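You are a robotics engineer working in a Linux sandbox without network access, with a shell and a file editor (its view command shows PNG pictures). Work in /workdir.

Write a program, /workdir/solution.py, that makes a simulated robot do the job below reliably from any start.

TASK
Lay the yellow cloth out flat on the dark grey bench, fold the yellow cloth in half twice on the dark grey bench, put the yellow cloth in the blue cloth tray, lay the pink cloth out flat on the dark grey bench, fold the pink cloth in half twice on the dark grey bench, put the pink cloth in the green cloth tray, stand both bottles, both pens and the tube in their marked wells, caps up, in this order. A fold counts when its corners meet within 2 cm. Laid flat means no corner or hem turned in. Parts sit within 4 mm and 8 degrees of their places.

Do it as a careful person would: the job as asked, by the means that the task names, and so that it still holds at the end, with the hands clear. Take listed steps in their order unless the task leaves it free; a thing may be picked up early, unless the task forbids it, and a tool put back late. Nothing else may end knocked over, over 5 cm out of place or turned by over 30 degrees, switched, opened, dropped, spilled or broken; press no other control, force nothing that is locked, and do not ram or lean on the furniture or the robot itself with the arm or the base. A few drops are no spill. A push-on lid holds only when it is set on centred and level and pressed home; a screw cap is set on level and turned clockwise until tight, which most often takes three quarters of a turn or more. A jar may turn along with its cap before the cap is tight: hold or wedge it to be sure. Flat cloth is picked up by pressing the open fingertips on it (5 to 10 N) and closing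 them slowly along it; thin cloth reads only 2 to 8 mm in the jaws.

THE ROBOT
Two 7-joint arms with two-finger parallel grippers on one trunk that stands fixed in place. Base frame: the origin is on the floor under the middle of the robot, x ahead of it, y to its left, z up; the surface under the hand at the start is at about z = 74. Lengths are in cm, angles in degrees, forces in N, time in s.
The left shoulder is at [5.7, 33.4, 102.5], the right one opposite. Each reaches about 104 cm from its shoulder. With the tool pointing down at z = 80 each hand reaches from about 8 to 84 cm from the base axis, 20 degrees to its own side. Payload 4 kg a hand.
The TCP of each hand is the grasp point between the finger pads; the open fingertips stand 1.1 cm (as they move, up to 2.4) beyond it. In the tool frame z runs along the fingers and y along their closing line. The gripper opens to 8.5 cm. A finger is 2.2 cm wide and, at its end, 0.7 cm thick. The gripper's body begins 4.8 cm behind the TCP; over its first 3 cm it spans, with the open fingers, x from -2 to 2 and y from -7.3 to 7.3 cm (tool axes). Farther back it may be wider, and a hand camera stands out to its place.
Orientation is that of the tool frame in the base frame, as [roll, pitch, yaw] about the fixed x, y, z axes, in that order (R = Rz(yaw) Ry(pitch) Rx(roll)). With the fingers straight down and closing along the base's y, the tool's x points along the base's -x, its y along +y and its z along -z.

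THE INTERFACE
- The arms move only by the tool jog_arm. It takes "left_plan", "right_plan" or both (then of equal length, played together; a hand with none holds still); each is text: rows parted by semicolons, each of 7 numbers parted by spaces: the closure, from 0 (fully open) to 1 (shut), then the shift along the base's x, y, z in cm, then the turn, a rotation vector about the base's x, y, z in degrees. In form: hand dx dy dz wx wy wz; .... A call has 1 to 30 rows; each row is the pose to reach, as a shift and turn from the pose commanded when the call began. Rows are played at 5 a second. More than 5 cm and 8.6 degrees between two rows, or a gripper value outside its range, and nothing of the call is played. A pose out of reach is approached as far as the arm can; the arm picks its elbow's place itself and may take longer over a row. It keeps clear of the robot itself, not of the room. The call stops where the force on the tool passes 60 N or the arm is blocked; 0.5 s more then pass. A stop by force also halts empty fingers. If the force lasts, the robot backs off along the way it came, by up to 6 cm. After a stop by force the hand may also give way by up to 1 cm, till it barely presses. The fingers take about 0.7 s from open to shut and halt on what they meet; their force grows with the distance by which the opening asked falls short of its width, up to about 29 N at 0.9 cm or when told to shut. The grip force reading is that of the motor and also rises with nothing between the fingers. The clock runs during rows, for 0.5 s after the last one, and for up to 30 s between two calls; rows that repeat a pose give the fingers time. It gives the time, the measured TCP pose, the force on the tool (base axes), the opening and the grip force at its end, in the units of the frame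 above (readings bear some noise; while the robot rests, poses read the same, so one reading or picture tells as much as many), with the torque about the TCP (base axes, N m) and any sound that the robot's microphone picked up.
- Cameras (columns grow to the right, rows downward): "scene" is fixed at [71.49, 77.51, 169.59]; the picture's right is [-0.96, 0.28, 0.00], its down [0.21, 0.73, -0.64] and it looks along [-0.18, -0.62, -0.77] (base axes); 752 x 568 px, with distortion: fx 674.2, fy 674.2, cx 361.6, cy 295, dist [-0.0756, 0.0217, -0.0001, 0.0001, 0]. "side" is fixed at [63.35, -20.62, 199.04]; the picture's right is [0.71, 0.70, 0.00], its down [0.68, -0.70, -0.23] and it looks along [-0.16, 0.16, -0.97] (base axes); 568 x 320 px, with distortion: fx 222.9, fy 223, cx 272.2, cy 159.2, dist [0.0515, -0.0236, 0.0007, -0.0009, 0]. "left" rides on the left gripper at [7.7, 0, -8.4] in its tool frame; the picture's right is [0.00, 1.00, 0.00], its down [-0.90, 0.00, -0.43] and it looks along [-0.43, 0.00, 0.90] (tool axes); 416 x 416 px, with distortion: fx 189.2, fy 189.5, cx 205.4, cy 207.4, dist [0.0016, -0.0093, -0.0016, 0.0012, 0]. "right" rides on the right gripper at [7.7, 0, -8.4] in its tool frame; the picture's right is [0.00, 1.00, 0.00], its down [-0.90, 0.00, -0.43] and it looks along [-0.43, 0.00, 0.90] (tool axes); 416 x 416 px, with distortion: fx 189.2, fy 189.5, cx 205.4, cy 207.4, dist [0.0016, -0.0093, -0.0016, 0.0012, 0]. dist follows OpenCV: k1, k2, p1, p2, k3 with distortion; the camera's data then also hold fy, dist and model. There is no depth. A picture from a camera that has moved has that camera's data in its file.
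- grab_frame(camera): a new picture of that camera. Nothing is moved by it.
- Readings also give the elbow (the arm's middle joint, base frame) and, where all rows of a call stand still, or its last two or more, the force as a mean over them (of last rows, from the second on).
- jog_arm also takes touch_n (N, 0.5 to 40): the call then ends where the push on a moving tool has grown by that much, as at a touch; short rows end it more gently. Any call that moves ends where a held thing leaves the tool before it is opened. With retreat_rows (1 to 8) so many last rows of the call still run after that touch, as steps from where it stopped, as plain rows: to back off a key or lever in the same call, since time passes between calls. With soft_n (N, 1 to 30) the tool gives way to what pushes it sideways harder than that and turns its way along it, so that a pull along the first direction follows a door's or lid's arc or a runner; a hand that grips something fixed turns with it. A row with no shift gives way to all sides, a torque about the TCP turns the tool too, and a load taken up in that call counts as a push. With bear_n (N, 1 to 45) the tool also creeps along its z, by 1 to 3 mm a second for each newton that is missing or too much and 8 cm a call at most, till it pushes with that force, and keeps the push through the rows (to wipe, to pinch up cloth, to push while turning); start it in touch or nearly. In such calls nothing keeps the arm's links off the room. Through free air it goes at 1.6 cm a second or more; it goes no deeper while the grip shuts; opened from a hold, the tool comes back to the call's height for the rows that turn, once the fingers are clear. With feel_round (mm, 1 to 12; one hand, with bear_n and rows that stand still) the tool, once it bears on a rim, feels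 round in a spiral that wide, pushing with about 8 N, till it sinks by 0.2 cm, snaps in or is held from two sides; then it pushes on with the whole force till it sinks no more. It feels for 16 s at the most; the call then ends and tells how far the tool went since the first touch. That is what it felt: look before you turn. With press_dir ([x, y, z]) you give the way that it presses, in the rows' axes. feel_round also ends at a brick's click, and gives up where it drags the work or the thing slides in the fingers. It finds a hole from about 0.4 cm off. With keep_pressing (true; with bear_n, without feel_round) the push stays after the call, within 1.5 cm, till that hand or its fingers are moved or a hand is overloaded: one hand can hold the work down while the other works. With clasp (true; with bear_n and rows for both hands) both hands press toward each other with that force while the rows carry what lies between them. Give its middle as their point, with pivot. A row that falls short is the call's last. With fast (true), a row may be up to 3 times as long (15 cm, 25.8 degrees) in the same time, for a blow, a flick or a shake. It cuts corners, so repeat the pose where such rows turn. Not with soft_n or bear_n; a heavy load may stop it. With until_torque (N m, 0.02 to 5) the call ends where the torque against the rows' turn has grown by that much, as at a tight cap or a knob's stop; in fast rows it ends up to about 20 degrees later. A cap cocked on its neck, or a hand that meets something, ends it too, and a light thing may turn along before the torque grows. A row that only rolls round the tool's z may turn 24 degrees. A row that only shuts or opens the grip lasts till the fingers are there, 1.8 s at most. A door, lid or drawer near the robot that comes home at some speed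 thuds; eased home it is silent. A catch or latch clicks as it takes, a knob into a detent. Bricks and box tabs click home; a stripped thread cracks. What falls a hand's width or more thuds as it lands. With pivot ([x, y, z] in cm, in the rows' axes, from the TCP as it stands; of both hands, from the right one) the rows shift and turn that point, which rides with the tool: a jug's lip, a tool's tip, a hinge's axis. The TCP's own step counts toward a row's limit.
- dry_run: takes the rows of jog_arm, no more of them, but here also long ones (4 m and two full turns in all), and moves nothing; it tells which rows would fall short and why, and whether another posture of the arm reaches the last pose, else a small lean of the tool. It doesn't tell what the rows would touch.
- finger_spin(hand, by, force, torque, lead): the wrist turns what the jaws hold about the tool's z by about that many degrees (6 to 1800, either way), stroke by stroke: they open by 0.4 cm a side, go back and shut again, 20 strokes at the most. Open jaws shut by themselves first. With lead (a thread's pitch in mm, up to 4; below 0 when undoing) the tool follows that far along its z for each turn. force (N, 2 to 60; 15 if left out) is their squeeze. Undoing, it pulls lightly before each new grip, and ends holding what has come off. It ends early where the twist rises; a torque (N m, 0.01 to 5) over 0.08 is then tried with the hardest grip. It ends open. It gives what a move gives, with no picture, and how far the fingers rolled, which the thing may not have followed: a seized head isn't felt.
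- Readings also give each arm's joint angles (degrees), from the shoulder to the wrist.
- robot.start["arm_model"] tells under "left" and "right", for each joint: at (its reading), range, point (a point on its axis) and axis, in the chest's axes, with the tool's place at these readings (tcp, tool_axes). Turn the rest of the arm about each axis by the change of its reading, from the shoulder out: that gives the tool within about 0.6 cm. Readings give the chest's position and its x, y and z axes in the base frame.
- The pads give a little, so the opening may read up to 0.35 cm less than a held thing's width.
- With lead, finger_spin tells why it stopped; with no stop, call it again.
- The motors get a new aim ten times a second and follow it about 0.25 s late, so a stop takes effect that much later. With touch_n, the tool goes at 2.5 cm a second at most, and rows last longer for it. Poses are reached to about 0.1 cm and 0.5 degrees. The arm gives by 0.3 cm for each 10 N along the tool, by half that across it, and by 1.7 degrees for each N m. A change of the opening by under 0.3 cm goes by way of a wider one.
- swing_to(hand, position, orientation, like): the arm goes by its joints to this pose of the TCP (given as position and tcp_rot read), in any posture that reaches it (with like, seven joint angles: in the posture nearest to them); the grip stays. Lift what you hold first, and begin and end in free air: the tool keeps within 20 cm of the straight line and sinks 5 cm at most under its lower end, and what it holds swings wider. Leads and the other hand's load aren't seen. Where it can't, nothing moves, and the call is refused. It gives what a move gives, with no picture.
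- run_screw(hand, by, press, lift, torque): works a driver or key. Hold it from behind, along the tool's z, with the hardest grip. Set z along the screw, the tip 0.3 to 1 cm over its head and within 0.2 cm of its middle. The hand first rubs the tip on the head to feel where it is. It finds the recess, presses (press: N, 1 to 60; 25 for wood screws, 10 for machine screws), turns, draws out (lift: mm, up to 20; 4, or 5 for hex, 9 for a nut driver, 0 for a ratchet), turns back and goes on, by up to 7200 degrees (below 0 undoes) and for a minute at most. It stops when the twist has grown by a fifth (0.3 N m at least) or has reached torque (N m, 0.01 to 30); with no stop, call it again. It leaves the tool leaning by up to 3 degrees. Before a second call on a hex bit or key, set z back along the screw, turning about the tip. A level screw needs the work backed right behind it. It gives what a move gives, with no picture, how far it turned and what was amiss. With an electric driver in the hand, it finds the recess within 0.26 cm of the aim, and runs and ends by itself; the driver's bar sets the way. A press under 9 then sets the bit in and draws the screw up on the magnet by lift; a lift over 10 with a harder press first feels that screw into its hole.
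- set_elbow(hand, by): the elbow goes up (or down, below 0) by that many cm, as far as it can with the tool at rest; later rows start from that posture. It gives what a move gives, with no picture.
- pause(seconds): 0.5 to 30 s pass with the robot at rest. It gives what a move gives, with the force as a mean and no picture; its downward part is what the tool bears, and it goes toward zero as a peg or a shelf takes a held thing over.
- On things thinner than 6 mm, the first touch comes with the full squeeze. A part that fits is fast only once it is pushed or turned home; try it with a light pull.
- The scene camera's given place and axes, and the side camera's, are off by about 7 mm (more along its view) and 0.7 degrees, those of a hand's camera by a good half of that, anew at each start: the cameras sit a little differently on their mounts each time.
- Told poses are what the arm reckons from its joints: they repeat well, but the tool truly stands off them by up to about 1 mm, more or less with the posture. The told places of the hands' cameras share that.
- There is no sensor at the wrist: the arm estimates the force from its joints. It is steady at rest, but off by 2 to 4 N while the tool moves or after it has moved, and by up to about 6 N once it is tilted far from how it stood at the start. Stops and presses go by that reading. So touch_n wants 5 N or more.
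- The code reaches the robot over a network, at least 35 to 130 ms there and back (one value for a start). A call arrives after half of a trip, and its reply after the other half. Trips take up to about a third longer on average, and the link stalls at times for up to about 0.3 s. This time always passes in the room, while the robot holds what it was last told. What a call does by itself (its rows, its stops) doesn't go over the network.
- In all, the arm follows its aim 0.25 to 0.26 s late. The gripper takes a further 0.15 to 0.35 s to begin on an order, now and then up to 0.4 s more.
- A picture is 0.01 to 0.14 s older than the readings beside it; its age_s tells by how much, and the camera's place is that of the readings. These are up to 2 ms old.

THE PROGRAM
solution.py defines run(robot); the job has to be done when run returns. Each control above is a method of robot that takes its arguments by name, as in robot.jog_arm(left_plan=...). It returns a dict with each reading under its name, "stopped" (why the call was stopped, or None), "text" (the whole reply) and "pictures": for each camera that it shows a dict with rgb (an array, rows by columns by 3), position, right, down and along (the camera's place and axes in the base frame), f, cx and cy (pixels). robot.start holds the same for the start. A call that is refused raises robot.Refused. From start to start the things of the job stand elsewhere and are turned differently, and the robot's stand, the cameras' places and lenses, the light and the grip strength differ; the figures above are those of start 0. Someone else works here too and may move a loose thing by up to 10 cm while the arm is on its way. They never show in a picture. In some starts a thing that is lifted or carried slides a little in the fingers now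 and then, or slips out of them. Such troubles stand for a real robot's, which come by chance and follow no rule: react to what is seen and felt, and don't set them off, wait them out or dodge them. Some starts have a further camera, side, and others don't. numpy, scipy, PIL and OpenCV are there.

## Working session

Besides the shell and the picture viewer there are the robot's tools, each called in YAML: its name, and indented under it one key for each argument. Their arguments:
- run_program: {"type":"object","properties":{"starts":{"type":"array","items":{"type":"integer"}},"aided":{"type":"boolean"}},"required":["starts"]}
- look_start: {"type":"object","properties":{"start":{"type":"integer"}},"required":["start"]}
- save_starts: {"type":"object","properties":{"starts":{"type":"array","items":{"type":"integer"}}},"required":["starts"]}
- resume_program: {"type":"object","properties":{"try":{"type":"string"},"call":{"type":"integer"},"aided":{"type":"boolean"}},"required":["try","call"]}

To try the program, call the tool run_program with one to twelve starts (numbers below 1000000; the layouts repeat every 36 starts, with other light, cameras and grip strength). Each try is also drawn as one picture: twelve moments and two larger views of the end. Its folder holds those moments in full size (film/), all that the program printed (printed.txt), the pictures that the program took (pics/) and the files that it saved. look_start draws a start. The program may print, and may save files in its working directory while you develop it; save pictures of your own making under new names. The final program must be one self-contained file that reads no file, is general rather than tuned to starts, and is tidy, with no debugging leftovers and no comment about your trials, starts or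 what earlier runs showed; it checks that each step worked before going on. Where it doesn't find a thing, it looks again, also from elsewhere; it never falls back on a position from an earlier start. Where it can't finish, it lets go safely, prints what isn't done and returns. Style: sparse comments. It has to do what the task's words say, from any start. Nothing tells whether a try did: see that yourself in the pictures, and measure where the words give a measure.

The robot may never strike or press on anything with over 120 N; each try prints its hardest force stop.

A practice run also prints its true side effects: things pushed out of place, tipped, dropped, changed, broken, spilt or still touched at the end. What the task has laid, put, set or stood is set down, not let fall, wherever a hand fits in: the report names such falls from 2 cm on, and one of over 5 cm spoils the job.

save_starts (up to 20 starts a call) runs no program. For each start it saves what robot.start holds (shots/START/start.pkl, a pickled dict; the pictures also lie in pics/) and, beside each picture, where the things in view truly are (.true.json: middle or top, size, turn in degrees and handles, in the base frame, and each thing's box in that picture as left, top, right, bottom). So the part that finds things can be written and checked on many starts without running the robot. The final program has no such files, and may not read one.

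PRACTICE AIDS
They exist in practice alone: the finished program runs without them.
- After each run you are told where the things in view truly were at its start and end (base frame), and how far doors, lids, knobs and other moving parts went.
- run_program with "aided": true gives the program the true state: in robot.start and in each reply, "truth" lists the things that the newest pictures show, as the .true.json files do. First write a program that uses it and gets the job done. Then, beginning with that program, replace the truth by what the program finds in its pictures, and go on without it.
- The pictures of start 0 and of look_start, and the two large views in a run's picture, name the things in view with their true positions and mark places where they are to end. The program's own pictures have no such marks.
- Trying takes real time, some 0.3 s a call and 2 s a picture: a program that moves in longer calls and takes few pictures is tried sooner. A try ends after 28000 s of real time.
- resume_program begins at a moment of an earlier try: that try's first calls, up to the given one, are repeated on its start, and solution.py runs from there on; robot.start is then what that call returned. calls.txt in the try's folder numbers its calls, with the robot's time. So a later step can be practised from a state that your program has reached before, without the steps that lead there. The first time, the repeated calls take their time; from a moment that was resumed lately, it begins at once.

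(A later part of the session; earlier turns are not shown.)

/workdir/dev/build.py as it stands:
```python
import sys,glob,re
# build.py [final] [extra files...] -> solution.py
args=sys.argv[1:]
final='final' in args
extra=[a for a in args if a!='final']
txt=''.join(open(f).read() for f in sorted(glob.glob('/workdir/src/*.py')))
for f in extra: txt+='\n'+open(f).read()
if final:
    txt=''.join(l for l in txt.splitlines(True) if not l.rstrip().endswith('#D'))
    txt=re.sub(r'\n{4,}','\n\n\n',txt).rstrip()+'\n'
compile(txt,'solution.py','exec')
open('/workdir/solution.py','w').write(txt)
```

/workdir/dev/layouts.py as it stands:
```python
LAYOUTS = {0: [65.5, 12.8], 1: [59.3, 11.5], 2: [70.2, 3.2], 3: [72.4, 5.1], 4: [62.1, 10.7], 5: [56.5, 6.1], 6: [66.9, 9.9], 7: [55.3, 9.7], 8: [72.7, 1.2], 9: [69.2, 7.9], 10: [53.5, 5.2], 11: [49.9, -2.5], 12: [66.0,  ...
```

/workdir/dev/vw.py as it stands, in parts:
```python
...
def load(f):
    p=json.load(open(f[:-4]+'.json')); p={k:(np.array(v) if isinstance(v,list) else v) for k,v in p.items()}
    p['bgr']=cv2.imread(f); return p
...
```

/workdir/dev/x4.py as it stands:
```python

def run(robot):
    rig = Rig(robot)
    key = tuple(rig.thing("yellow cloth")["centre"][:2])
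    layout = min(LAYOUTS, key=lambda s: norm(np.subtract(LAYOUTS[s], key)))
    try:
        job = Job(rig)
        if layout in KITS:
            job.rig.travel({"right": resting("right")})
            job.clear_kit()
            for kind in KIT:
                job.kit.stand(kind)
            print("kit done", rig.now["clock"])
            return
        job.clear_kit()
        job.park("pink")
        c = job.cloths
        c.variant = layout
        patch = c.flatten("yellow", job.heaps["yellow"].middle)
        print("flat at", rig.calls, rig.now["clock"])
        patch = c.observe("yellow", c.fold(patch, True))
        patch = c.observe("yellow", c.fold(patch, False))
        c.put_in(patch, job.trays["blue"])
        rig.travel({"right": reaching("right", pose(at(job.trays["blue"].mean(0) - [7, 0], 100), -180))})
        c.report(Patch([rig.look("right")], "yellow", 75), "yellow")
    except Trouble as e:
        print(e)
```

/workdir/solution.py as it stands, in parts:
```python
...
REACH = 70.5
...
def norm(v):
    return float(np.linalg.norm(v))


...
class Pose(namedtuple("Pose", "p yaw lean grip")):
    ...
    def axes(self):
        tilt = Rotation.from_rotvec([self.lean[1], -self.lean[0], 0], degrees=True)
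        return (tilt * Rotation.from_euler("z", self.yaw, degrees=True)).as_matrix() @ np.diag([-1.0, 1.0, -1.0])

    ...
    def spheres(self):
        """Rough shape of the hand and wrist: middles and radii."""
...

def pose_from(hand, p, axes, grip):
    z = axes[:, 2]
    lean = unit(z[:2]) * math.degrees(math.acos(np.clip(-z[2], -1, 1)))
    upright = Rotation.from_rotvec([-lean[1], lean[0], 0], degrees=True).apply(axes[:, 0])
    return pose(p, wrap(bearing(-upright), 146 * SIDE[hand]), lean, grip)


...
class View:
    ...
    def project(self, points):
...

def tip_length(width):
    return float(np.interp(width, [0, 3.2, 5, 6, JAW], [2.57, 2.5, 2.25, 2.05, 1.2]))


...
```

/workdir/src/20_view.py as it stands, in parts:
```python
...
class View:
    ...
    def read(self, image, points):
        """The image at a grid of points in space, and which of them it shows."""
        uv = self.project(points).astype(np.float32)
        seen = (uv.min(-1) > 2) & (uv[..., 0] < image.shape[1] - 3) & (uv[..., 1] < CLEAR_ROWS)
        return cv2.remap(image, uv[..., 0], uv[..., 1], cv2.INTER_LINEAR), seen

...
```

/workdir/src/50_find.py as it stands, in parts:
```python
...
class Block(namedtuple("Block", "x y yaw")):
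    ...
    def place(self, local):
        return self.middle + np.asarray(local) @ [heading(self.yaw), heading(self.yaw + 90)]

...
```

```bash
cd /workdir && cat src/60_kit.py
```

```text
# ---------------------------------------------------------------- the kit

KIT_YAWS = range(-15, 286, 15)
Grip = namedtuple("Grip", "yaw tilt end_yaw end_tilt")


def grip_pose(item, grip):
    """The open hand round the thing; it leans only about its closing line, so that the pads lie along the thing."""
    width = 2 * item.kind.body.radius
    if item.standing:
        q = pose(np.zeros(3), grip.yaw, grip.tilt * heading(grip.yaw))
        q = q.but(p=item.foot + 5.7 * UP - q.axes[:, 2])
    else:
        yaw = wrap(bearing(item.axis), grip.yaw, 180)
        q = touching((item.foot + 6.0 * item.axis)[:2], yaw, grip.tilt * heading(yaw), width, BENCH + max(0.15, width / 2 - 1.2))
    return q.but(grip=closure(width + 2.4))


def end_pose(item, grip, foot):
    """The hand with the thing's foot at its new place."""
    start = grip_pose(item, grip)
    yaw = start.yaw + grip.end_yaw - grip.yaw if grip.end_tilt == grip.tilt and not item.standing else grip.end_yaw
    q = pose(np.zeros(3), yaw, grip.end_tilt * heading(yaw), closure(2 * item.kind.body.radius + 1.2))
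    return q.but(p=foot - q.axes @ start.axes.T @ (item.foot - start.p))


class Kit:
    """The bottles, the pens and the tube, all handled by the left hand."""

    hand = "left"

    def __init__(self, rig):
        self.rig = rig
        self.block, self.measured = None, False
        self.items, self.placed = {}, []

    @property
    def empty(self):
        return [kind for kind in KIT if kind not in self.placed]

    def in_well(self, kind):
        return Item(kind, at(self.block.place(kind.well), WELL_FLOOR), UP)

    def obstacles(self, but=None):
        things = [self.in_well(kind) if kind in self.placed else self.items.get(kind) for kind in KIT if kind is not but]
        return np.concatenate([thing.spheres() for thing in [self.block, *things] if thing] + [np.zeros((0, 4))])

    def raised(self, q, load=0.0):
        """The pose, high enough for the hand and a load that hangs so far below it to pass over the kit."""
        top = max([BENCH + 9.5] + [WELL_FLOOR + kind.cap.high for kind in self.placed])
        under = max(load, (q.p[2] - q.spheres()[:, 2] + q.spheres()[:, 3]).max())
        return q.but(p=at(q.p, max(q.p[2], top + 1.5 + under)))

    def way_to(self, q, load=0.0):
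        here = self.rig.pose(self.hand)
        ends = [self.raised(here, load), self.raised(q, load)]
        return [reaching(self.hand, end.but(p=at(end.p, max(e.p[2] for e in ends)))) for end in ends] + [q]

    def go(self, q, load=0.0):
        way = self.way_to(q, load)
        if self.rig.move({self.hand: way}) and not (load and self.rig.width(self.hand) < 0.5):
            self.rig.travel({self.hand: way[1]})
            self.rig.travel({self.hand: q})

    # ---- looking

    def view_of(self, xy, yaw, height, load=0.0):
        """A picture from about straight above a place."""
        q = pose(at(xy + 7.7 * heading(yaw), BENCH + height), yaw, grip=self.rig.grip[self.hand] if load else 0)
        self.go(reaching(self.hand, q), load)
        return self.rig.look(self.hand)

    def search(self, find, last=None):
        """Looks from place after place, first round where it last was, till find gives something for the views."""
        places = [(46, 22, 170), (46, 40, 120), (66, 36, 200), (66, 16, 150), (34, 30, 200), (44, 2, 120)]
        views = []
        for x, y, yaw in ([] if last is None else [(*last[:2], 150)]) + places:
            views.append(self.view_of(np.array([x, y]), yaw, 30))
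            found = find(views)
            if found:
                return found
        return None

    def locate(self, kind, views=(), last=None):
        item = find_item(kind, views, self.block) or self.search(lambda views: find_item(kind, views, self.block), last)
        if not item:
            raise Trouble(f"the {kind.name} was not found")
        self.items[kind] = item

    def locate_all(self, views):
        self.block = find_block(views, self.empty) or self.search(lambda views: find_block(views, self.empty))
        if not self.block:
            raise Trouble("the kit block was not found")
        for kind in KIT:
            self.locate(kind, views)

    def measure(self, load=0.0):
        """Finds the block's exact place; the first time from two sides, which also trues the camera."""
        rig, hand = self.rig, self.hand
        for attempt in range(3):
            near = float(np.clip(rig.pose(hand).yaw, 110, 230)) if attempt == 0 else 100 + 50 * attempt
            views = [self.view_of(self.block.middle, yaw, 20 + 6 * attempt + load, load) for yaw in ([near] if self.measured else [75, 250])]
            for rough in (self.block, None):
                rough = rough or find_block(views, self.empty)
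                block, mount = fit_block(views, rough, self.empty, rig.mount[hand], not self.measured) if rough else (None, None)
                if block:
                    self.block, rig.mount[hand], self.measured = block, mount, True
                    log("TRUE block", rig.thing("kit block") and [rig.thing("kit block")[k] for k in ("centre", "yaw")])  #D
                    return views
        raise Trouble("the wells were not found")

    # ---- choosing a grip

    def crowding(self, q, obstacles):
        spheres = q.spheres()
        room = min(gap(spheres, obstacles), (spheres[10:, 2] - spheres[10:, 3]).min() - BENCH)
        return math.inf if room < -0.3 else 4 * max(0, 1.2 - room) ** 2

    def grips(self, item, foot, upright):
        """The ways to take the thing and to set it down, cheapest first."""
        obstacles = self.obstacles(but=item.kind)
        if item.standing:
            starts = [(yaw, tilt, tilt) for tilt in range(-40, 41, 10) for yaw in KIT_YAWS]
        else:
            yaws = [yaw for yaw in bearing(item.axis) + np.arange(-360, 541, 180) if KIT_YAWS[0] - 20 < yaw < KIT_YAWS[-1] + 15]
            starts = [(yaw, -side * tilt, side * (90 * upright - tilt)) for yaw in yaws for tilt in (45, 38, 30, 20, 10, 0)
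                      for side in [np.sign(heading(yaw) @ item.axis[:2])]]

        def cost(q):
            if not (in_reach(self.hand, q) and in_reach(self.hand, self.raised(q, 7))):
                return math.inf
            return self.crowding(q, obstacles) + norm(q.lean) / 25 + (abs(q.yaw - 146) / 110) ** 2 + max(0, 34 - norm(q.wrist - SHOULDER[self.hand])) / 6

        found, ends = [], {}
        for yaw, tilt, end_tilt in starts:
            first = cost(grip_pose(item, Grip(yaw, tilt, 0, 0)))
            for end_yaw in (KIT_YAWS if upright else [yaw]) if first < math.inf else ():
                grip = Grip(yaw, tilt, end_yaw, end_tilt)
                if (end_yaw, end_tilt) not in ends:
                    ends[end_yaw, end_tilt] = cost(end_pose(item, grip, foot))
                found.append((first + ends[end_yaw, end_tilt] + abs(end_yaw - yaw) / 150, grip))
        return [grip for total, grip in sorted(found) if total < math.inf]

    def plan(self, item, foot, upright):
        tried = []
        for grip in self.grips(item, foot, upright):
            if all(np.abs(np.subtract(grip, other)).sum() > 25 for other in tried):
                start, end = grip_pose(item, grip), end_pose(item, grip, foot)
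                if self.rig.can_follow(self.hand, self.way_to(start) + [self.raised(start, 9), reaching(self.hand, self.raised(end, 9)), end]):
                    log("GRIP", item.kind.name, np.array(grip, float), "tried", len(tried))  #D
                    return grip
                tried.append(grip)
                if len(tried) > 40:
                    break
        raise Trouble(f"the hand has no way to take the {item.kind.name}")

    # ---- moves

    def holds(self, kind):
        return -0.6 < self.rig.width(self.hand) - 2 * kind.body.radius < 0.3

    def release(self, kind):
        rig, hand = self.rig, self.hand
        rig.play({hand: [rig.pose(hand).but(grip=closure(2 * kind.body.radius + 1.2))] * 3})
        rig.move({hand: reaching(hand, self.raised(rig.pose(hand)))}, step=3)

    def pick(self, kind, foot, upright):
        """Looks again from just above the thing, grips it and lifts it; gives the grip."""
        rig, hand = self.rig, self.hand
        for _ in range(6):
            item = self.items[kind]
            grip = self.plan(item, foot, upright)
            self.go(grip_pose(item, grip).shifted([0, 0, 7]))
            view = rig.look(hand)
            seen, fit = item.refined([view])
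            log("LOOK", kind.name, seen.middle, seen.axis, fit, seen.likeness([view]), "TRUE", rig.thing(kind.name) and [rig.thing(kind.name)[k] for k in ("centre", "yaw", "tilt")])  #D
            if fit < LIKELY:
                self.locate(kind, [view], item.middle)
                continue
            self.items[kind] = seen
            if norm(seen.foot - item.foot) > 0.9:
                continue
            q = grip_pose(seen, grip)
            if not rig.move({hand: [q.shifted([0, 0, 4]), q]}, step=1.2):
                rig.play({hand: [q.but(grip=g) for g in np.linspace(q.grip, 1, 6)[1:]]})
                if self.holds(kind):
                    rig.move({hand: self.raised(q, 7).but(grip=1.0)}, step=2.5)
                    if self.holds(kind):
                        return grip
            self.release(kind)
            self.locate(kind, last=item.middle)
        raise Trouble(f"the {kind.name} could not be picked up")

    def set_down(self, kind, q):
        """Lowers the thing till it touches the bench and lets go."""
        self.go(q.but(grip=1.0).shifted([0, 0, 1.5]), load=9)
        if self.holds(kind):
            self.rig.move({self.hand: q.but(grip=1.0).shifted([0, 0, -0.1])}, step=0.4, touch_n=7)
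        self.release(kind)

    def insert(self, kind, q):
        """Lowers the thing into its well, feeling for the hole if it meets the rim; tells whether it is in."""
        rig, hand = self.rig, self.hand
        rim = BLOCK_TOP - WELL_FLOOR

        def height():
            return rig.pose(hand).p[2] - q.p[2]

        self.go(q.but(grip=1.0).shifted([0, 0, rim + 1.5]), load=9)
        rig.call("grab_frame", camera=hand); t = rig.thing(kind.name); log("HOVER", kind.name, "well", self.block.place(kind.well), "expect z", WELL_FLOOR + rim + 1.5 + kind.cap.high / 2, "TRUE", t and [t[k] for k in ("centre", "yaw", "tilt")])  #D
        if not self.holds(kind):
            return False
        if rig.move({hand: q.but(grip=1.0).shifted([0, 0, rim - 0.8])}, step=0.3, touch_n=7) and height() > rim - 0.6:
            reply = rig.play({hand: [rig.pose(hand)] * 3}, bear_n=9, feel_round=5, press_dir=[0, 0, -1])
        if height() < rim - 0.3 and self.holds(kind):
            rig.move({hand: rig.pose(hand).but(p=at(rig.pose(hand).p, q.p[2] - 0.2))}, step=0.4, touch_n=8)
        log("INSERT", kind.name, "height", height(), "off", (rig.pose(hand).p - q.p)[:2])  #D
        return height() < 0.9 and self.holds(kind)

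    # ---- steps

    def move_aside(self, kind, foot):
        for _ in range(3):
            item = self.items[kind]
            grip = self.pick(kind, foot, item.standing)
            item = self.items[kind]
            self.set_down(kind, end_pose(item, grip, foot))
            view = self.view_of(item._replace(foot=foot).middle[:2] - [4, 0], 150, 22)
            self.items[kind], fit = item._replace(foot=foot).refined([view])
            if fit > LIKELY:
                return
            self.locate(kind, [view], foot)
        raise Trouble(f"the {kind.name} could not be moved aside")

    def stand(self, kind):
        if not self.measured:
            self.measure()
        for _ in range(4):
            grip = self.pick(kind, self.in_well(kind).foot, True)
            item = self.items[kind]
            for attempt in range(3):
                inserted = self.insert(kind, end_pose(item, grip, self.in_well(kind).foot))
                if inserted or not self.holds(kind) or attempt == 2:
                    break
                self.measure(load=9)
            if self.holds(kind) and not inserted:
                self.set_down(kind, grip_pose(item, grip))
                continue
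            self.release(kind)
            if self.stands(kind):
                return
            self.locate(kind)
        raise Trouble(f"the {kind.name} would not go into its well")

    def stands(self, kind):
        """Whether the thing is seen in its well."""
        self.placed.append(kind)
        views = self.measure() if self.empty else []
        for yaw in (None, 120, 230):
            if yaw:
                views.append(self.view_of(self.block.place(kind.well) + 6 * heading(yaw + 180), yaw, 22))
            seen, fit = self.in_well(kind).refined(views) if views else (None, 0)
            log("STANDS", kind.name, fit, seen and seen.likeness(views), seen and seen.foot - self.in_well(kind).foot, "TRUE", self.rig.thing(kind.name) and [self.rig.thing(kind.name)[k] for k in ("centre", "tilt")])  #D
            if fit > LIKELY and norm(seen.foot - self.in_well(kind).foot) < 0.8:
                return True
        self.placed.pop()
        return False
```

```bash
cd /workdir && cat dev/lib.py; python3 - <<'E'
import json,pickle
a=json.load(open('shots/3/all.json'))
for k,v in a.items(): print(k, json.dumps(v)[:420])
s=pickle.load(open('shots/3/start.pkl','rb'))
print([k for k in s]); print({k:(v if k!='rgb' else v.shape) for k,v in s['pictures']['left'].items()})
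E
```

```text
import sys,glob,json,pickle,os,numpy as np,cv2
os.chdir('/workdir/v')
exec(''.join(open(f).read() for f in sorted(glob.glob('/workdir/src/*.py'))))
def log(*a): print(*[np.round(x, 2).tolist() if isinstance(x, (np.ndarray, float)) else x for x in a])
def loadpic(f):
    p=json.load(open(f[:-4]+'.json')); p['rgb']=np.ascontiguousarray(cv2.imread(f)[...,::-1]); return p
def truth(s): return json.load(open(f'/workdir/shots/{s%36}/all.json'))
def survey(run,hand):
    vs=[View(p,h,np.zeros(6)) for h,p in pickle.load(open(f'/workdir/runs/{run}/views.pkl','rb')) if h==hand]
    return vs
def save(im,name='a'):
    cv2.imwrite(f'/workdir/v/{name}.png',im[...,::-1] if im.ndim==3 else im)
def states(run):
    """(call, colour, views, true corners) for each SEEN of a run"""
    run=glob.glob('/workdir/runs/'+run)[0]
    f=open(run+'/seen.pkl','rb'); seen=[]
    while True:
        try: seen.append(pickle.load(f))
        except EOFError: break
    L=open(run+'/log.txt').read().splitlines()
    mounts=dict(zip(HANDS,[np.array(eval(l[6:l.index(']')+1])) for l in L if l.startswith('mount')]))
    grabs=[int(l.split()[0][1:]) for l in L if l.startswith('#') and ' grab ' in l]
    fs=sorted(glob.glob(run+'/pics/*.png'),key=lambda f:int(os.path.basename(f).split('_')[0])); fs=fs[len(fs)-len(grabs):]
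    out={}
    for n,col,rim,c in seen:
        vs=[]
        for k in (n-1,n):
            if k in grabs:
                f=fs[grabs.index(k)]; h=f.split('_')[-1][:-4]
                if h in HANDS: vs.append(View(loadpic(f),h,mounts.get(h,np.zeros(6))))
        out[n]=(col,vs,c)
    return out
def crop(im,m,half=19,S=300):
    M=np.array([[-2*half/S/CELL,0,(m[1]+half-MAP_CORNER[1])/CELL],[0,-2*half/S/CELL,(m[0]+half-MAP_CORNER[0])/CELL]])
    return cv2.warpAffine(im,M,(S,S),flags=cv2.INTER_LINEAR|cv2.WARP_INVERSE_MAP)
def px(p,m,half=19,S=300): return (int((m[1]-p[1]+half)/(2*half)*S),int((m[0]-p[0]+half)/(2*half)*S))
yellow cloth {"name": "yellow cloth", "centre": [72.4, 5.1, 75.9], "corners": [[83.9, -0.4, 75.4], [68.2, 14.2, 75.7], [63.9, 2.4, 75.3], [82.0, -1.7, 74.9]], "top_z": 80.0, "own_corners": [[64.2, 9.8, 74.1], [66.2, 0.5, 74.4], [80.1, 4.9, 74.2], [72.9, 12.6, 74.6]], "lies_open": 0.3, "box": [226, 192, 286, 230]}
pink cloth {"name": "pink cloth", "centre": [74.0, -11.5, 75.8], "corners": [[86.0, -13.6, 74.1], [84.1, -8.4, 78.7], [63.4, -8.7, 75.1], [65.5, -16.7, 74.1]], "top_z": 79.7, "own_corners": [[65.5, -16.7, 74.1], [72.8, -13.8, 74.1], [86.0, -13.6, 74.1], [73.5, -16.3, 76.3]], "lies_open": 0.3, "box": [207, 153, 266, 191]}
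kit block {"name": "kit block", "centre": [75.6, 25.5, 75.5], "size": [17.0, 11.0, 3.0], "yaw": -33.0, "tilt": 0, "foot_top_z": [74.0, 77.0], "box": [252, 247, 304, 286]}
alcohol bottle {"name": "alcohol bottle", "centre": [45.9, 13.7, 78.7], "size": [3.6, 3.6, 9.4], "yaw": 42.0, "tilt": 0, "foot_top_z": [74.0, 83.4], "box": [329, 189, 342, 203]}
cleaner bottle {"name": "cleaner bottle", "centre": [53.4, 30.3, 78.7], "size": [3.1, 3.1, 9.5], "yaw": 96.0, "tilt": 0, "foot_top_z": [74.0, 83.5], "box": [335, 242, 348, 254]}
swab tube {"name": "swab tube", "centre": [38.3, 20.8, 78.1], "size": [2.6, 2.6, 8.2], "yaw": 47.0, "tilt": 0, "foot_top_z": [74.0, 82.2], "box": [357, 198, 370, 210]}
flux pen {"name": "flux pen", "centre": [59.4, 35.8, 74.8], "size": [1.6, 1.6, 12.5], "yaw": 12.0, "tilt": 90, "foot_top_z": [73.9, 75.7], "box": [320, 256, 348, 288]}
oil pen {"name": "oil pen", "centre": [53.2, 19.7, 74.8], "size": [1.6, 1.6, 12.5], "yaw": 8.0, "tilt": 90, "foot_top_z": [73.9, 75.7], "box": [313, 207, 338, 237]}
green cloth tray {"name": "green cloth tray", "centre": [46.8, -34.5, 75.2], "size": [19.5, 19.5, 2.5], "yaw": -90.0, "tilt": 0, "foot_top_z": [74.0, 76.5], "box": [243, 77, 303, 128]}
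blue cloth tray {"name": "blue cloth tray", "centre": [69.3, -34.5, 75.2], "size": [19.5, 19.5, 2.5], "yaw": -90.0, "tilt": 0, "foot_top_z": [74.0, 76.5], "box": [193, 94, 255, 151]}
bench {"name": "dark grey bench", "top": [68.8, -3.0, 74.0], "size": [95.0, 71.0], "yaw": -90.0}
['stopped', 'text', 'clock', 'left_position', 'left_tcp_rot', 'left_force', 'left_moment', 'left_gripper_width', 'left_grip_force', 'left_joint angles', 'left_elbow', 'right_position', 'right_tcp_rot', 'right_force', 'right_moment', 'right_gripper_width', 'right_grip_force', 'right_joint angles', 'right_elbow', 'chest position', 'chest axes', 'pictures', 'arm_model']
{'position': array([ 34.77,  17.39, 116.72]), 'right': array([4.0e-04, 1.0e+00, 1.2e-03]), 'down': array([ 9.026e-01, -8.000e-04,  4.306e-01]), 'along': array([ 4.306e-01,  9.000e-04, -9.026e-01]), 'f': 189.2, 'cx': 205.4, 'cy': 207.4, 'fy': 189.5, 'dist': array([ 0.0016, -0.0093, -0.0016,  0.0012,  0.    ]), 'model': 'radial', 'age_s': 0.02, 'rgb': (416, 416, 3)}
```

```bash
cd /workdir && ls runs/035_start29 && head -c 2500 runs/035_start29/log.txt && tail -5 runs/035_start29/calls.txt | cut -c1-200
```

```text
calls.txt
film
film.png
log.txt
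pics
printed.txt
seen.pkl
solution.py
views.pkl
#1 jog_ 2s t=2.2 l 42.0 14.0 106.0 y60 l0,0 F-0,-0,-1 w8.52/0 r 42.0 -14.0 106.0 y-60 l-0,-0 F-1,-2,1 w8.52/0   
#2 grab 1s t=2.2 left  
#3 grab 1s t=2.2 right  
#4 jog_ 4s t=5.8 l 57.0 22.1 105.9 y160 l20,-0 F-0,-0,-0 w8.52/0 r 57.0 -22.1 105.9 y-160 l20,-0 F-1,-1,1 w8.52/0   
#5 grab 1s t=5.8 left  
#6 grab 1s t=5.8 right  
#7 jog_ 2s t=8.5 l 44.0 36.0 106.0 y235 l0,0 F1,-1,-1 w8.52/0 r 44.0 -36.0 106.1 y-235 l0,-0 F-1,0,-0 w8.52/0   
#8 grab 1s t=8.5 left  
#9 grab 1s t=8.5 right  
mount [-0.05, 0.34, -0.06, -0.01, -0.08, -0.27] marks 78 median gap 0.03
mount [-0.27, -0.12, -0.89, -0.39, 0.06, 0.26] marks 40 median gap 0.03
zone 36.8 3.1
#10 jog_ 3s t=13.1 r 38.0 -36.0 104.0 y-150 l-0,-0 F-1,-0,-1 w8.52/0   
#11 jog_ 3s t=15.5 l 74.5 21.4 87.0 y171 l2,-0 F-0,-1,0 w6.05/0   
#12 jog_ 2s t=16.7 l 74.4 21.4 77.8 y172 l0,-0 F0,-0,1 w6.05/0   
#13 jog_ 7s t=19.0 l 74.5 21.3 76.1 y172 l0,-1 F-1,-1,7 w6.12/2  {'bear_n': 8, 'press_dir': [0, 0, -1]} 
#14 jog_ 34s t=28.2 l 74.6 21.2 76.7 y172 l0,-0 F1,-1,9 w0.36/20  {'bear_n': 8, 'press_dir': [0, 0, -1]} 
#15 jog_ 29s t=34.8 l 46.6 10.3 89.3 y172 l1,-1 F-0,-1,-1 w0.36/21   
#16 jog_ 6s t=36.3 l 46.8 19.2 80.5 y172 l0,0 F1,-1,1 w0.36/21   
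#17 jog_ 4s t=37.9 l 46.8 19.2 80.5 y172 l0,0 F0,-1,0 w4.03/0   
#18 jog_ 2s t=38.8 l 46.8 19.1 87.1 y172 l0,0 F0,0,0 w4.08/0   
#19 jog_ 2s t=41.1 l 37.9 36.0 104.0 y150 l-0,0 F0,-1,-1 w8.52/0   
#20 jog_ 3s t=44.1 r 77.3 -6.1 87.0 y-141 l12,10 F-0,0,1 w6.05/0   
#21 jog_ 2s t=45.3 r 77.3 -6.1 78.0 y-141 l13,10 F-2,-0,-1 w6.05/0   
#22 jog_ 6s t=47.6 r 77.4 -6.2 76.2 y-141 l13,11 F-2,-1,8 w6.12/2  {'bear_n': 8, 'press_dir': [0, 0, -1]} 
#23 jog_ 26s t=56.2 r 77.5 -6.0 76.8 y-141 l13,11 F-2,1,9 w0.31/21  {'bear_n': 8, 'press_dir': [0, 0, -1]} 
#24 jog_ 25s t=62.6 r 82.5 -9.1 79.5 y-141 l21,6 F-1,-1,-0 w0.31/21   
#25 jog_ 6s t=64.1 r 82.6 -9.0 79.6 y-141 l21,7 F-2,-1,-1 w4.01/0   
#26 jog_ 2s t=65.1 r 82.5 -9.1 87.0 y-141 l23,7 F-2,1,-0 w4.01/0   
#27 jog_ 2s t=68.0 l 54.8 15.7 107.1 y150 l0,0 F0,-1,0 w8.52/0 r 54.9 -9.4 107.0 y-141 l0,0 F-2,-1,1 w8.47/0   
#28 grab 2s t=68.0 left  
#29 grab 1s t=68.0 right  
SEEN yellow area 299 sides [17.86, 25.42, 7.55, 22.7] dent 2.05 whole True flat False TRUE open 0.38 top 79.2 sides [13.39, 10.79, 20.67, 13.14] [[52.4, 10.4, 75.8], [42.6, 1.4, 74.3], [53.3, 2.8, 74.1], [51.6, 23.4, 74.1]]
ROUND 0 careful False keeper right [array([47.57943141, 19.93189706, 76.05      ]), array([39.02311602,  4.60499887, 76.05      ])]
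#30 jog_ 2s t=71.0 l209 556.6 s jog_arm
210 560.9 s jog_arm
211 562.1 s jog_arm
212 564.2 s jog_arm
213 565.2 s jog_arm
```

```bash
cd /workdir && cat > dev/mock.py <<'E'
"""Crude offline robot, only to catch exceptions and slow planning.  python3 dev/mock.py LAYOUT"""
import sys,json,pickle,os,time,numpy as np,cv2
from scipy.spatial.transform import Rotation as R
os.chdir('/workdir/v')
S={}
exec(compile(open('/workdir/solution.py').read(),'/workdir/solution.py','exec'),S)
COL={'white':(235,235,235),'blue':(40,90,200),'red':(200,45,35),'orange':(230,160,30),'black':(20,20,20),'green':(40,160,80),'yellow':(235,200,50),'pink':(235,140,155)}
class Refused(Exception): pass
class Mock:
    Refused=Refused
    def __init__(s,n):
        s.T=json.load(open(f'/workdir/shots/{n}/all.json')); st=pickle.load(open(f'/workdir/shots/{n}/start.pkl','rb'))
        s.cam=st['pictures']['left']; s.clock=0
        s.P={h:np.array(st[h+'_position'],float) for h in ('left','right')}
        s.R={h:R.from_euler('xyz',st[h+'_tcp_rot'],degrees=True).as_matrix() for h in s.P}
        s.W={h:8.5 for h in s.P}; s.held={h:None for h in s.P}
        s.items={}
        for k in S['KIT']:
            t=s.T[k.name]; ax=np.array([0,0,1.]) if t['tilt']<45 else np.append(S['heading'](t['yaw']-90),0)
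            s.items[k.name]=[k,np.array(t['centre'])-ax*k.cap.high/2,ax]
        s.cloth={c:np.array(s.T[c+' cloth']['corners'])[:,:2] for c in ('yellow','pink')}
        for c in s.cloth: s.cloth[c]=s.cloth[c].mean(0)+np.array([[-10,-6],[10,-5],[7,7],[-8,6]])
        s.stage={'yellow':0,'pink':0}
        rng=np.random.default_rng(0); s.dots=np.c_[rng.uniform(25,100,500),rng.uniform(-55,55,500),np.full(500,74.)]
        s.start=s.reply(); s.start['pictures']={h:s.pic(h) for h in s.P}
    def reply(s,**k):
        r={'stopped':None,'text':'','clock':s.clock,'pictures':{},'truth':[v for v in s.T.values()],**k}
        for h in s.P:
            r.update({h+'_position':s.P[h].tolist(),h+'_tcp_rot':R.from_matrix(s.R[h]).as_euler('xyz',degrees=True).tolist(),h+'_force':[0,0,0],h+'_moment':[0,0,0],h+'_gripper_width':s.W[h],h+'_grip_force':25 if s.held[h] else 0,h+'_joint angles':[0]*7,h+'_elbow':[0,0,0]})
        return r
    def pic(s,h):
        A=s.R[h]; p=dict(s.cam); p.update(position=s.P[h]+A@[7.7,0,-8.4],right=A@[0,1,0],down=A@[-.9026,0,-.4306],along=A@[-.4306,0,.9026],rgb=None)
        v=S['View'](p,h,np.zeros(6)); im=np.full((832,832,3),80,np.uint8)
        def poly(pts,c):
            pts=np.array(pts,float).reshape(-1,3)
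            if ((pts-v.place)@v.axes[:,2]).min()<2: return
            uv=v.project(pts)*2+.5
            if np.abs(uv).max()<6000: cv2.fillConvexPoly(im,cv2.convexHull(np.round(uv*8).astype(np.int32)),c,cv2.LINE_8,3)
        ring=np.array([S['heading'](a) for a in range(0,360,15)])
        for d in s.dots: poly(d+np.c_[ring[::4]*.4,np.zeros(6)],(110,110,110))
        for c in ('blue','green'):
            t=s.T[c+' cloth tray']; poly([[t['centre'][0]+a,t['centre'][1]+b,76.5] for a in(-9.75,9.75) for b in(-9.75,9.75)],COL[c])
        for c,q in s.cloth.items(): poly(np.c_[q,np.full(len(q),74.2)],COL[c])
        t=s.T['kit block']; B=S['Block'](*t['centre'][:2],t['yaw'])
        poly([[*B.place([a,b]),77] for a in(-8.5,8.5) for b in(-5.5,5.5)],COL['white'])
        for k in S['KIT']:
            poly(np.c_[B.place(k.well)+ring*(k.body.radius+.12),np.full(24,77)],(90,90,90))
            poly([[*B.place(np.add(k.well,[a,b-k.body.radius-.8])),77] for a in(-2,2) for b in(-.45,.45)],COL[k.body.colour])
        for k,f,ax in sorted(s.items.values(),key=lambda i:-np.linalg.norm(i[1]-v.place)):
            u=S['unit'](np.cross(ax,[1,.1,.1])); rr=ring@[u,np.cross(ax,u)]
            for part in (k.body,k.cap):
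                poly([f+ax*z+rr*part.radius for z in(max(part.low,2.5*(ax[2]>.9 and f[2]>74.3)),part.high)],(95,95,95) if part.colour=='white' else COL[part.colour])
                if ax[2]>.5: poly(f+ax*part.high+rr*part.radius,COL[part.colour])
        p['rgb']=cv2.resize(im,(416,416),interpolation=cv2.INTER_AREA); return p
    def grab_frame(s,camera): s.clock+=.1; return s.reply(pictures={camera:s.pic(camera)})
    def dry_run(s,**k): return s.reply()
    def pause(s,seconds): s.clock+=seconds; return s.reply()
    def jog_arm(s,**k):
        plans={h:np.array([r.split() for r in k[h+'_plan'].split(';')],float) for h in s.P if h+'_plan' in k}
        assert len({len(p) for p in plans.values()})==1,'unequal'
        s.clock+=.2*len(next(iter(plans.values())))+.5
        for h,rows in plans.items():
            assert len(rows)<=30 and np.isfinite(rows).all() and rows[:,0].min()>=0 and rows[:,0].max()<=1
            p0,R0=s.P[h].copy(),s.R[h].copy()
            for r in rows:
                p,A=p0+r[1:4],R.from_rotvec(r[4:],degrees=True).as_matrix()@R0
                if 'bear_n' in k: p[2]=74+S['tip_length'](8.5*(1-r[0])) if not isinstance(s.held[h],tuple) else p[2]
                else: assert np.linalg.norm(p-s.P[h])<=5.001,('step',np.linalg.norm(p-s.P[h]))
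                assert np.degrees(R.from_matrix(A@s.R[h].T).magnitude())<=8.6,'turn'
                if np.linalg.norm(p-30.95*A[:,2]-S['SHOULDER'][h])>72.5: print('OUT OF REACH',h,p)
                s.P[h],s.R[h]=p,A; w=8.5*(1-r[0]); H=s.held[h]
                if isinstance(H,tuple):
                    it=s.items[H[0]]; it[1],it[2]=p+A@H[1],A@H[2]
                    if w>2*it[0].body.radius+.3:
                        s.held[h]=None; print('  released',H[0],it[1].round(2),it[2].round(2))
                    else: w=2*it[0].body.radius
                elif H:
                    if w>1.5:
                        s.held[h]=None
                        if not any(s.held.values()): s.next(H,p)
                    else: w=.3
                else:
                    for n,(kd,f,ax) in s.items.items():
                        d=p-f; t=d@ax
                        if 0<t<kd.cap.high and np.linalg.norm(d-t*ax)<3 and abs((d-t*ax)@A[:,1])<1 and w<2*kd.body.radius: s.held[h]=(n,A.T@(f-p),A.T@ax); w=2*kd.body.radius
                    for c,q in s.cloth.items():
                        if not s.held[h] and w<.3 and p[2]<79 and cv2.pointPolygonTest(q.astype(np.float32),tuple(p[:2]),True)>-1: s.held[h]=c; w=.3; s.hands=sum(map(bool,s.held.values()))
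                s.W[h]=w
        if len(plans)==2 or True:
            g=S['gap'](*(S['pose_from'](h,s.P[h],s.R[h],1-s.W[h]/8.5).spheres() for h in s.P))
            if g<0: print('HANDS TOUCH',round(g,2),s.P)
        return s.reply()
    def next(s,c,p):
        m=(s.P['left']+s.P['right'])[:2]/2; sq=lambda a,b,t=0:np.array([[-a,-b],[a,-b],[a,b],[-a,b]])/2@R.from_euler('z',t,degrees=True).as_matrix()[:2,:2]
        if s.hands==1:
            s.cloth[c]=s.cloth[c]-s.cloth[c].mean(0)+p[:2]+([0,3] if s.stage[c]>3 else [0,5])
        else:
            s.stage[c]+=1; n=s.stage[c]; z=np.array([48,m[1]])
            s.cloth[c]={1:z+[[-10,-11],[12,-11],[12,9],[0,12],[-5,5]],2:z+[[-10,-13.7],[12,-13.7],[12,13.7],[-3,13.7]],3:z+sq(27.5,27.5,3),4:z+sq(13.7,27.5,2)}.get(n,z+sq(13.7,13.7,2))
        print('  cloth',c,'stage',s.stage[c],s.cloth[c].mean(0).round(1))
m=Mock(int(sys.argv[1])); t=time.time()
S['run'](m); print('done clock %.0f real %.0f'%(m.clock,time.time()-t))
E
cat > dev/kits.py <<'E'
KITS = {3, 7, 12, 32, 34}
E
python3 dev/build.py dev/layouts.py dev/kits.py dev/x4.py && (timeout 500 python3 dev/mock.py 4 2>&1 | tail -30; grep -v '^#' v/log.txt | cut -c1-220 | tail -40)
```

```text
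  cloth pink stage 0 [79.  -5.1]
  cloth yellow stage 1 [49.8 -1.3]
  cloth yellow stage 2 [50.8 -2.1]
  cloth yellow stage 3 [48.  -2.1]
flat at 63 110.30000000000001
  cloth yellow stage 4 [48.  -0.1]
  cloth yellow stage 5 [48.  -7.2]
  cloth yellow stage 5 [ 64.3 -27.6]
done clock 166 real 8
mount [-0.01, 0.02, -0.03, 0.01, 0.0, -0.02] marks 377 median gap 0.01
mount [-0.01, -0.04, -0.01, -0.01, 0.01, -0.02] marks 205 median gap 0.01
block [65.3, 35.7, 260.0] 0.82
find alcohol bottle [52.52, 34.09, 78.7] [0.0, 0.0, 1.0] 0.87 [0.83, 0.96, 0.83]
find cleaner bottle [28.83, 45.27, 78.75] [0.0, 0.0, 1.0] 0.88 [0.97, 0.97, 0.68]
find flux pen [45.42, 37.45, 74.8] [0.39, -0.92, 0.0] 0.84 [0.97, 0.91, 0.64]
find oil pen [36.56, 33.54, 74.8] [-0.05, -1.0, 0.0] 0.82 [0.98, 0.92, 0.56]
find swab tube [34.88, 43.2, 78.1] [0.0, 0.0, 1.0] 0.86 [0.97, 0.98, 0.63]
zone [46.0, -2.1]
SEEN pink area 208 [12.6, 19.2, 11.6, 14.8] dent 0.26 whole  TRUE 0.28 79.9 [7.8, 15.0, 15.6, 7.6] at [[59.9, -13.2, 74.1], [67.1, -10.2, 74.1], [81.9, -12.4, 74.1], [66.7, -13.5, 77.4]]
SEEN yellow area 211 [12.1, 19.8, 12.1, 14.8] dent 0.16 whole  TRUE 0.29 79.6 [8.5, 16.9, 11.8, 8.9] at [[54.1, 14.6, 74.1], [54.3, 6.1, 74.1], [70.7, 10.0, 74.1], [62.2, 18.2, 74.3]]
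ROUND corner_grips [([71.0, 8.9], True), ([54.8, 8.0], True)]
LAY whole False way 1.0 span 16.24 taut 31.5 variant (2, 4.5)
SEEN yellow area 396 [22.0, 19.6, 14.6, 24.7] dent 2.06 whole  TRUE 0.29 79.6 [8.5, 16.9, 11.8, 8.9] at [[54.1, 14.6, 74.1], [54.3, 6.1, 74.1], [70.7, 10.0, 74.1], [62.2, 18.2, 74.3]]
ROUND corner_grips [([58.0, -9.1], True), ([41.8, -9.3], True)]
LAY whole False way 1.0 span 16.24 taut 31.5 variant (2, 4.5)
SEEN yellow area 505 [28.1, 21.8, 26.9, 14.8] dent 0.22 whole  TRUE 0.29 79.6 [8.5, 16.9, 11.8, 8.9] at [[54.1, 14.6, 74.1], [54.3, 6.1, 74.1], [70.7, 10.0, 74.1], [62.2, 18.2, 74.3]]
ROUND hem_grips [([55.9, 9.6], True), ([55.9, -13.8], True)]
LAY whole True way 1.0 span 23.4 taut 25.5 variant (2, 4.5)
SEEN yellow area 752 [27.2, 27.2, 27.2, 27.3] dent 0.25 whole FLAT TRUE 0.29 79.6 [8.5, 16.9, 11.8, 8.9] at [[54.1, 14.6, 74.1], [54.3, 6.1, 74.1], [70.7, 10.0, 74.1], [62.2, 18.2, 74.3]]
FOLD True 90 [([48.5, 9.6, 76.0], 87, [-0.0, -0.0]), ([47.3, -14.0, 76.0], -93, [-0.0, -0.0])]
SEEN yellow area 375 [13.5, 27.0, 13.5, 27.4] dent 0.33 whole  TRUE 0.29 79.6 [8.5, 16.9, 11.8, 8.9] at [[54.1, 14.6, 74.1], [54.3, 6.1, 74.1], [70.7, 10.0, 74.1], [62.2, 18.2, 74.3]]
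FOLD False 0 [([53.9, -0.4, 76.3], 177, [-24.0, 1.0]), ([42.7, 0.1, 76.0], -183, [0.0, -0.0])]
SEEN yellow area 187 [13.3, 13.3, 13.5, 13.7] dent 0.27 whole  TRUE 0.29 79.6 [8.5, 16.9, 11.8, 8.9] at [[54.1, 14.6, 74.1], [54.3, 6.1, 74.1], [70.7, 10.0, 74.1], [62.2, 18.2, 74.3]]
SEEN yellow area 173 [13.0, 13.0, 12.8, 13.0] dent 0.18 whole  TRUE 0.29 79.6 [8.5, 16.9, 11.8, 8.9] at [[54.1, 14.6, 74.1], [54.3, 6.1, 74.1], [70.7, 10.0, 74.1], [62.2, 18.2, 74.3]]
```

```bash
cd /workdir && (timeout 550 python3 dev/mock.py 12 2>&1 | tail -30; grep -v '^#' v/log.txt | cut -c1-200 | tail -60)
```

```text
  released swab tube [36.28  4.6  73.9 ] [ 0. -0.  1.]
  released alcohol bottle [63.45 24.8  74.3 ] [ 0. -0.  1.]
the alcohol bottle was not found
done clock 77 real 10
mount [-0.01, -0.01, -0.02, -0.01, 0.0, 0.0] marks 289 median gap 0.01
mount [-0.04, 0.05, -0.08, 0.03, 0.04, -0.01] marks 264 median gap 0.01
block [68.5, 21.7, 356.0] 0.82
find alcohol bottle [44.62, 6.43, 78.7] [0.0, 0.0, 1.0] 0.89 [0.87, 0.96, 0.83]
find cleaner bottle [54.5, 23.59, 78.75] [0.0, 0.0, 1.0] 0.86 [0.95, 0.96, 0.68]
find flux pen [43.29, 19.31, 74.8] [0.22, -0.97, 0.0] 0.8 [0.96, 0.72, 0.71]
find oil pen [38.19, 24.64, 74.8] [-0.0, -1.0, 0.0] 0.81 [0.97, 0.91, 0.56]
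find swab tube [46.41, -1.29, 78.1] [0.0, 0.0, 1.0] 0.85 [0.98, 0.99, 0.59]
zone [46.0, -17.1]
ASIDE swab tube [46.41, -1.29, 74.0] [36.3, 4.6, 74.0]
GRIP swab tube [150.0, 0.0, 150.0, 0.0] tried 0
LOOK swab tube [46.42, -1.3, 78.1] [0.0, 0.0, 1.0] 0.9 [0.97, 0.98, 0.75] TRUE [[46.4, -1.3, 78.1], 65.0, 0]
wells 10 block [68.6, 21.8, 355.06] mount [-0.01, -0.0, 0.0, -0.0, 0.02, -0.02] misses [0.0, 0.0, 0.0, 0.0, -0.0, -0.01, -0.01, 0.0, 0.0, 0.0, 0.0, 0.0, -0.0, 0.0, 0.0, -0.0, 0.0, -0.0, -0.0, 0.0]
TRUE block [[68.6, 21.8, 75.5], -5.0]
GRIP alcohol bottle [150.0, 0.0, 150.0, 0.0] tried 0
LOOK alcohol bottle [44.59, 6.41, 78.7] [0.0, 0.0, 1.0] 0.92 [0.9, 0.98, 0.89] TRUE [[44.6, 6.4, 78.7], 11.0, 0]
HOVER alcohol bottle well [63.44, 24.81] expect z 83.2 TRUE [[44.6, 6.4, 78.7], 11.0, 0]
INSERT alcohol bottle height -0.2 off [0.0, 0.0]
wells 4 block [68.6, 21.8, 355.06] mount [-0.01, -0.0, 0.0, -0.0, 0.02, -0.02] misses [0.0, -0.0, -0.0, 0.0, 0.0, -0.0, 0.0, 0.0]
TRUE block [[68.6, 21.8, 75.5], -5.0]
STANDS alcohol bottle 0.2 [0.87, 0.92, -0.5] [0.01, 0.01, 0.0] TRUE [[44.6, 6.4, 78.7], 0]
STANDS alcohol bottle 0.15 [0.88, 0.94, -0.55] [0.01, 0.0, 0.0] TRUE [[44.6, 6.4, 78.7], 0]
STANDS alcohol bottle 0.06 [0.88, 0.95, -0.64] [0.01, 0.01, 0.0] TRUE [[44.6, 6.4, 78.7], 0]
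find alcohol bottle None None 0 None
find alcohol bottle [31.92, -1.4, 75.8] [-0.71, -0.71, 0.0] -0.14 [-0.41, -0.84, 0.97]
find alcohol bottle [31.92, -1.4, 75.8] [-0.71, -0.71, 0.0] -0.14 [-0.41, -0.84, 0.97]
find alcohol bottle [31.92, -1.4, 75.8] [-0.71, -0.71, 0.0] -0.14 [-0.41, -0.84, 0.97]
find alcohol bottle [35.37, 3.86, 78.7] [0.0, 0.0, 1.0] -0.25 [0.08, -0.95, 0.97]
find alcohol bottle [35.97, 3.42, 78.7] [0.0, 0.0, 1.0] -0.28 [0.02, -0.98, 0.98]
find alcohol bottle [67.17, 15.58, 78.7] [0.0, 0.0, 1.0] -0.21 [-0.29, -0.66, 0.33]
```

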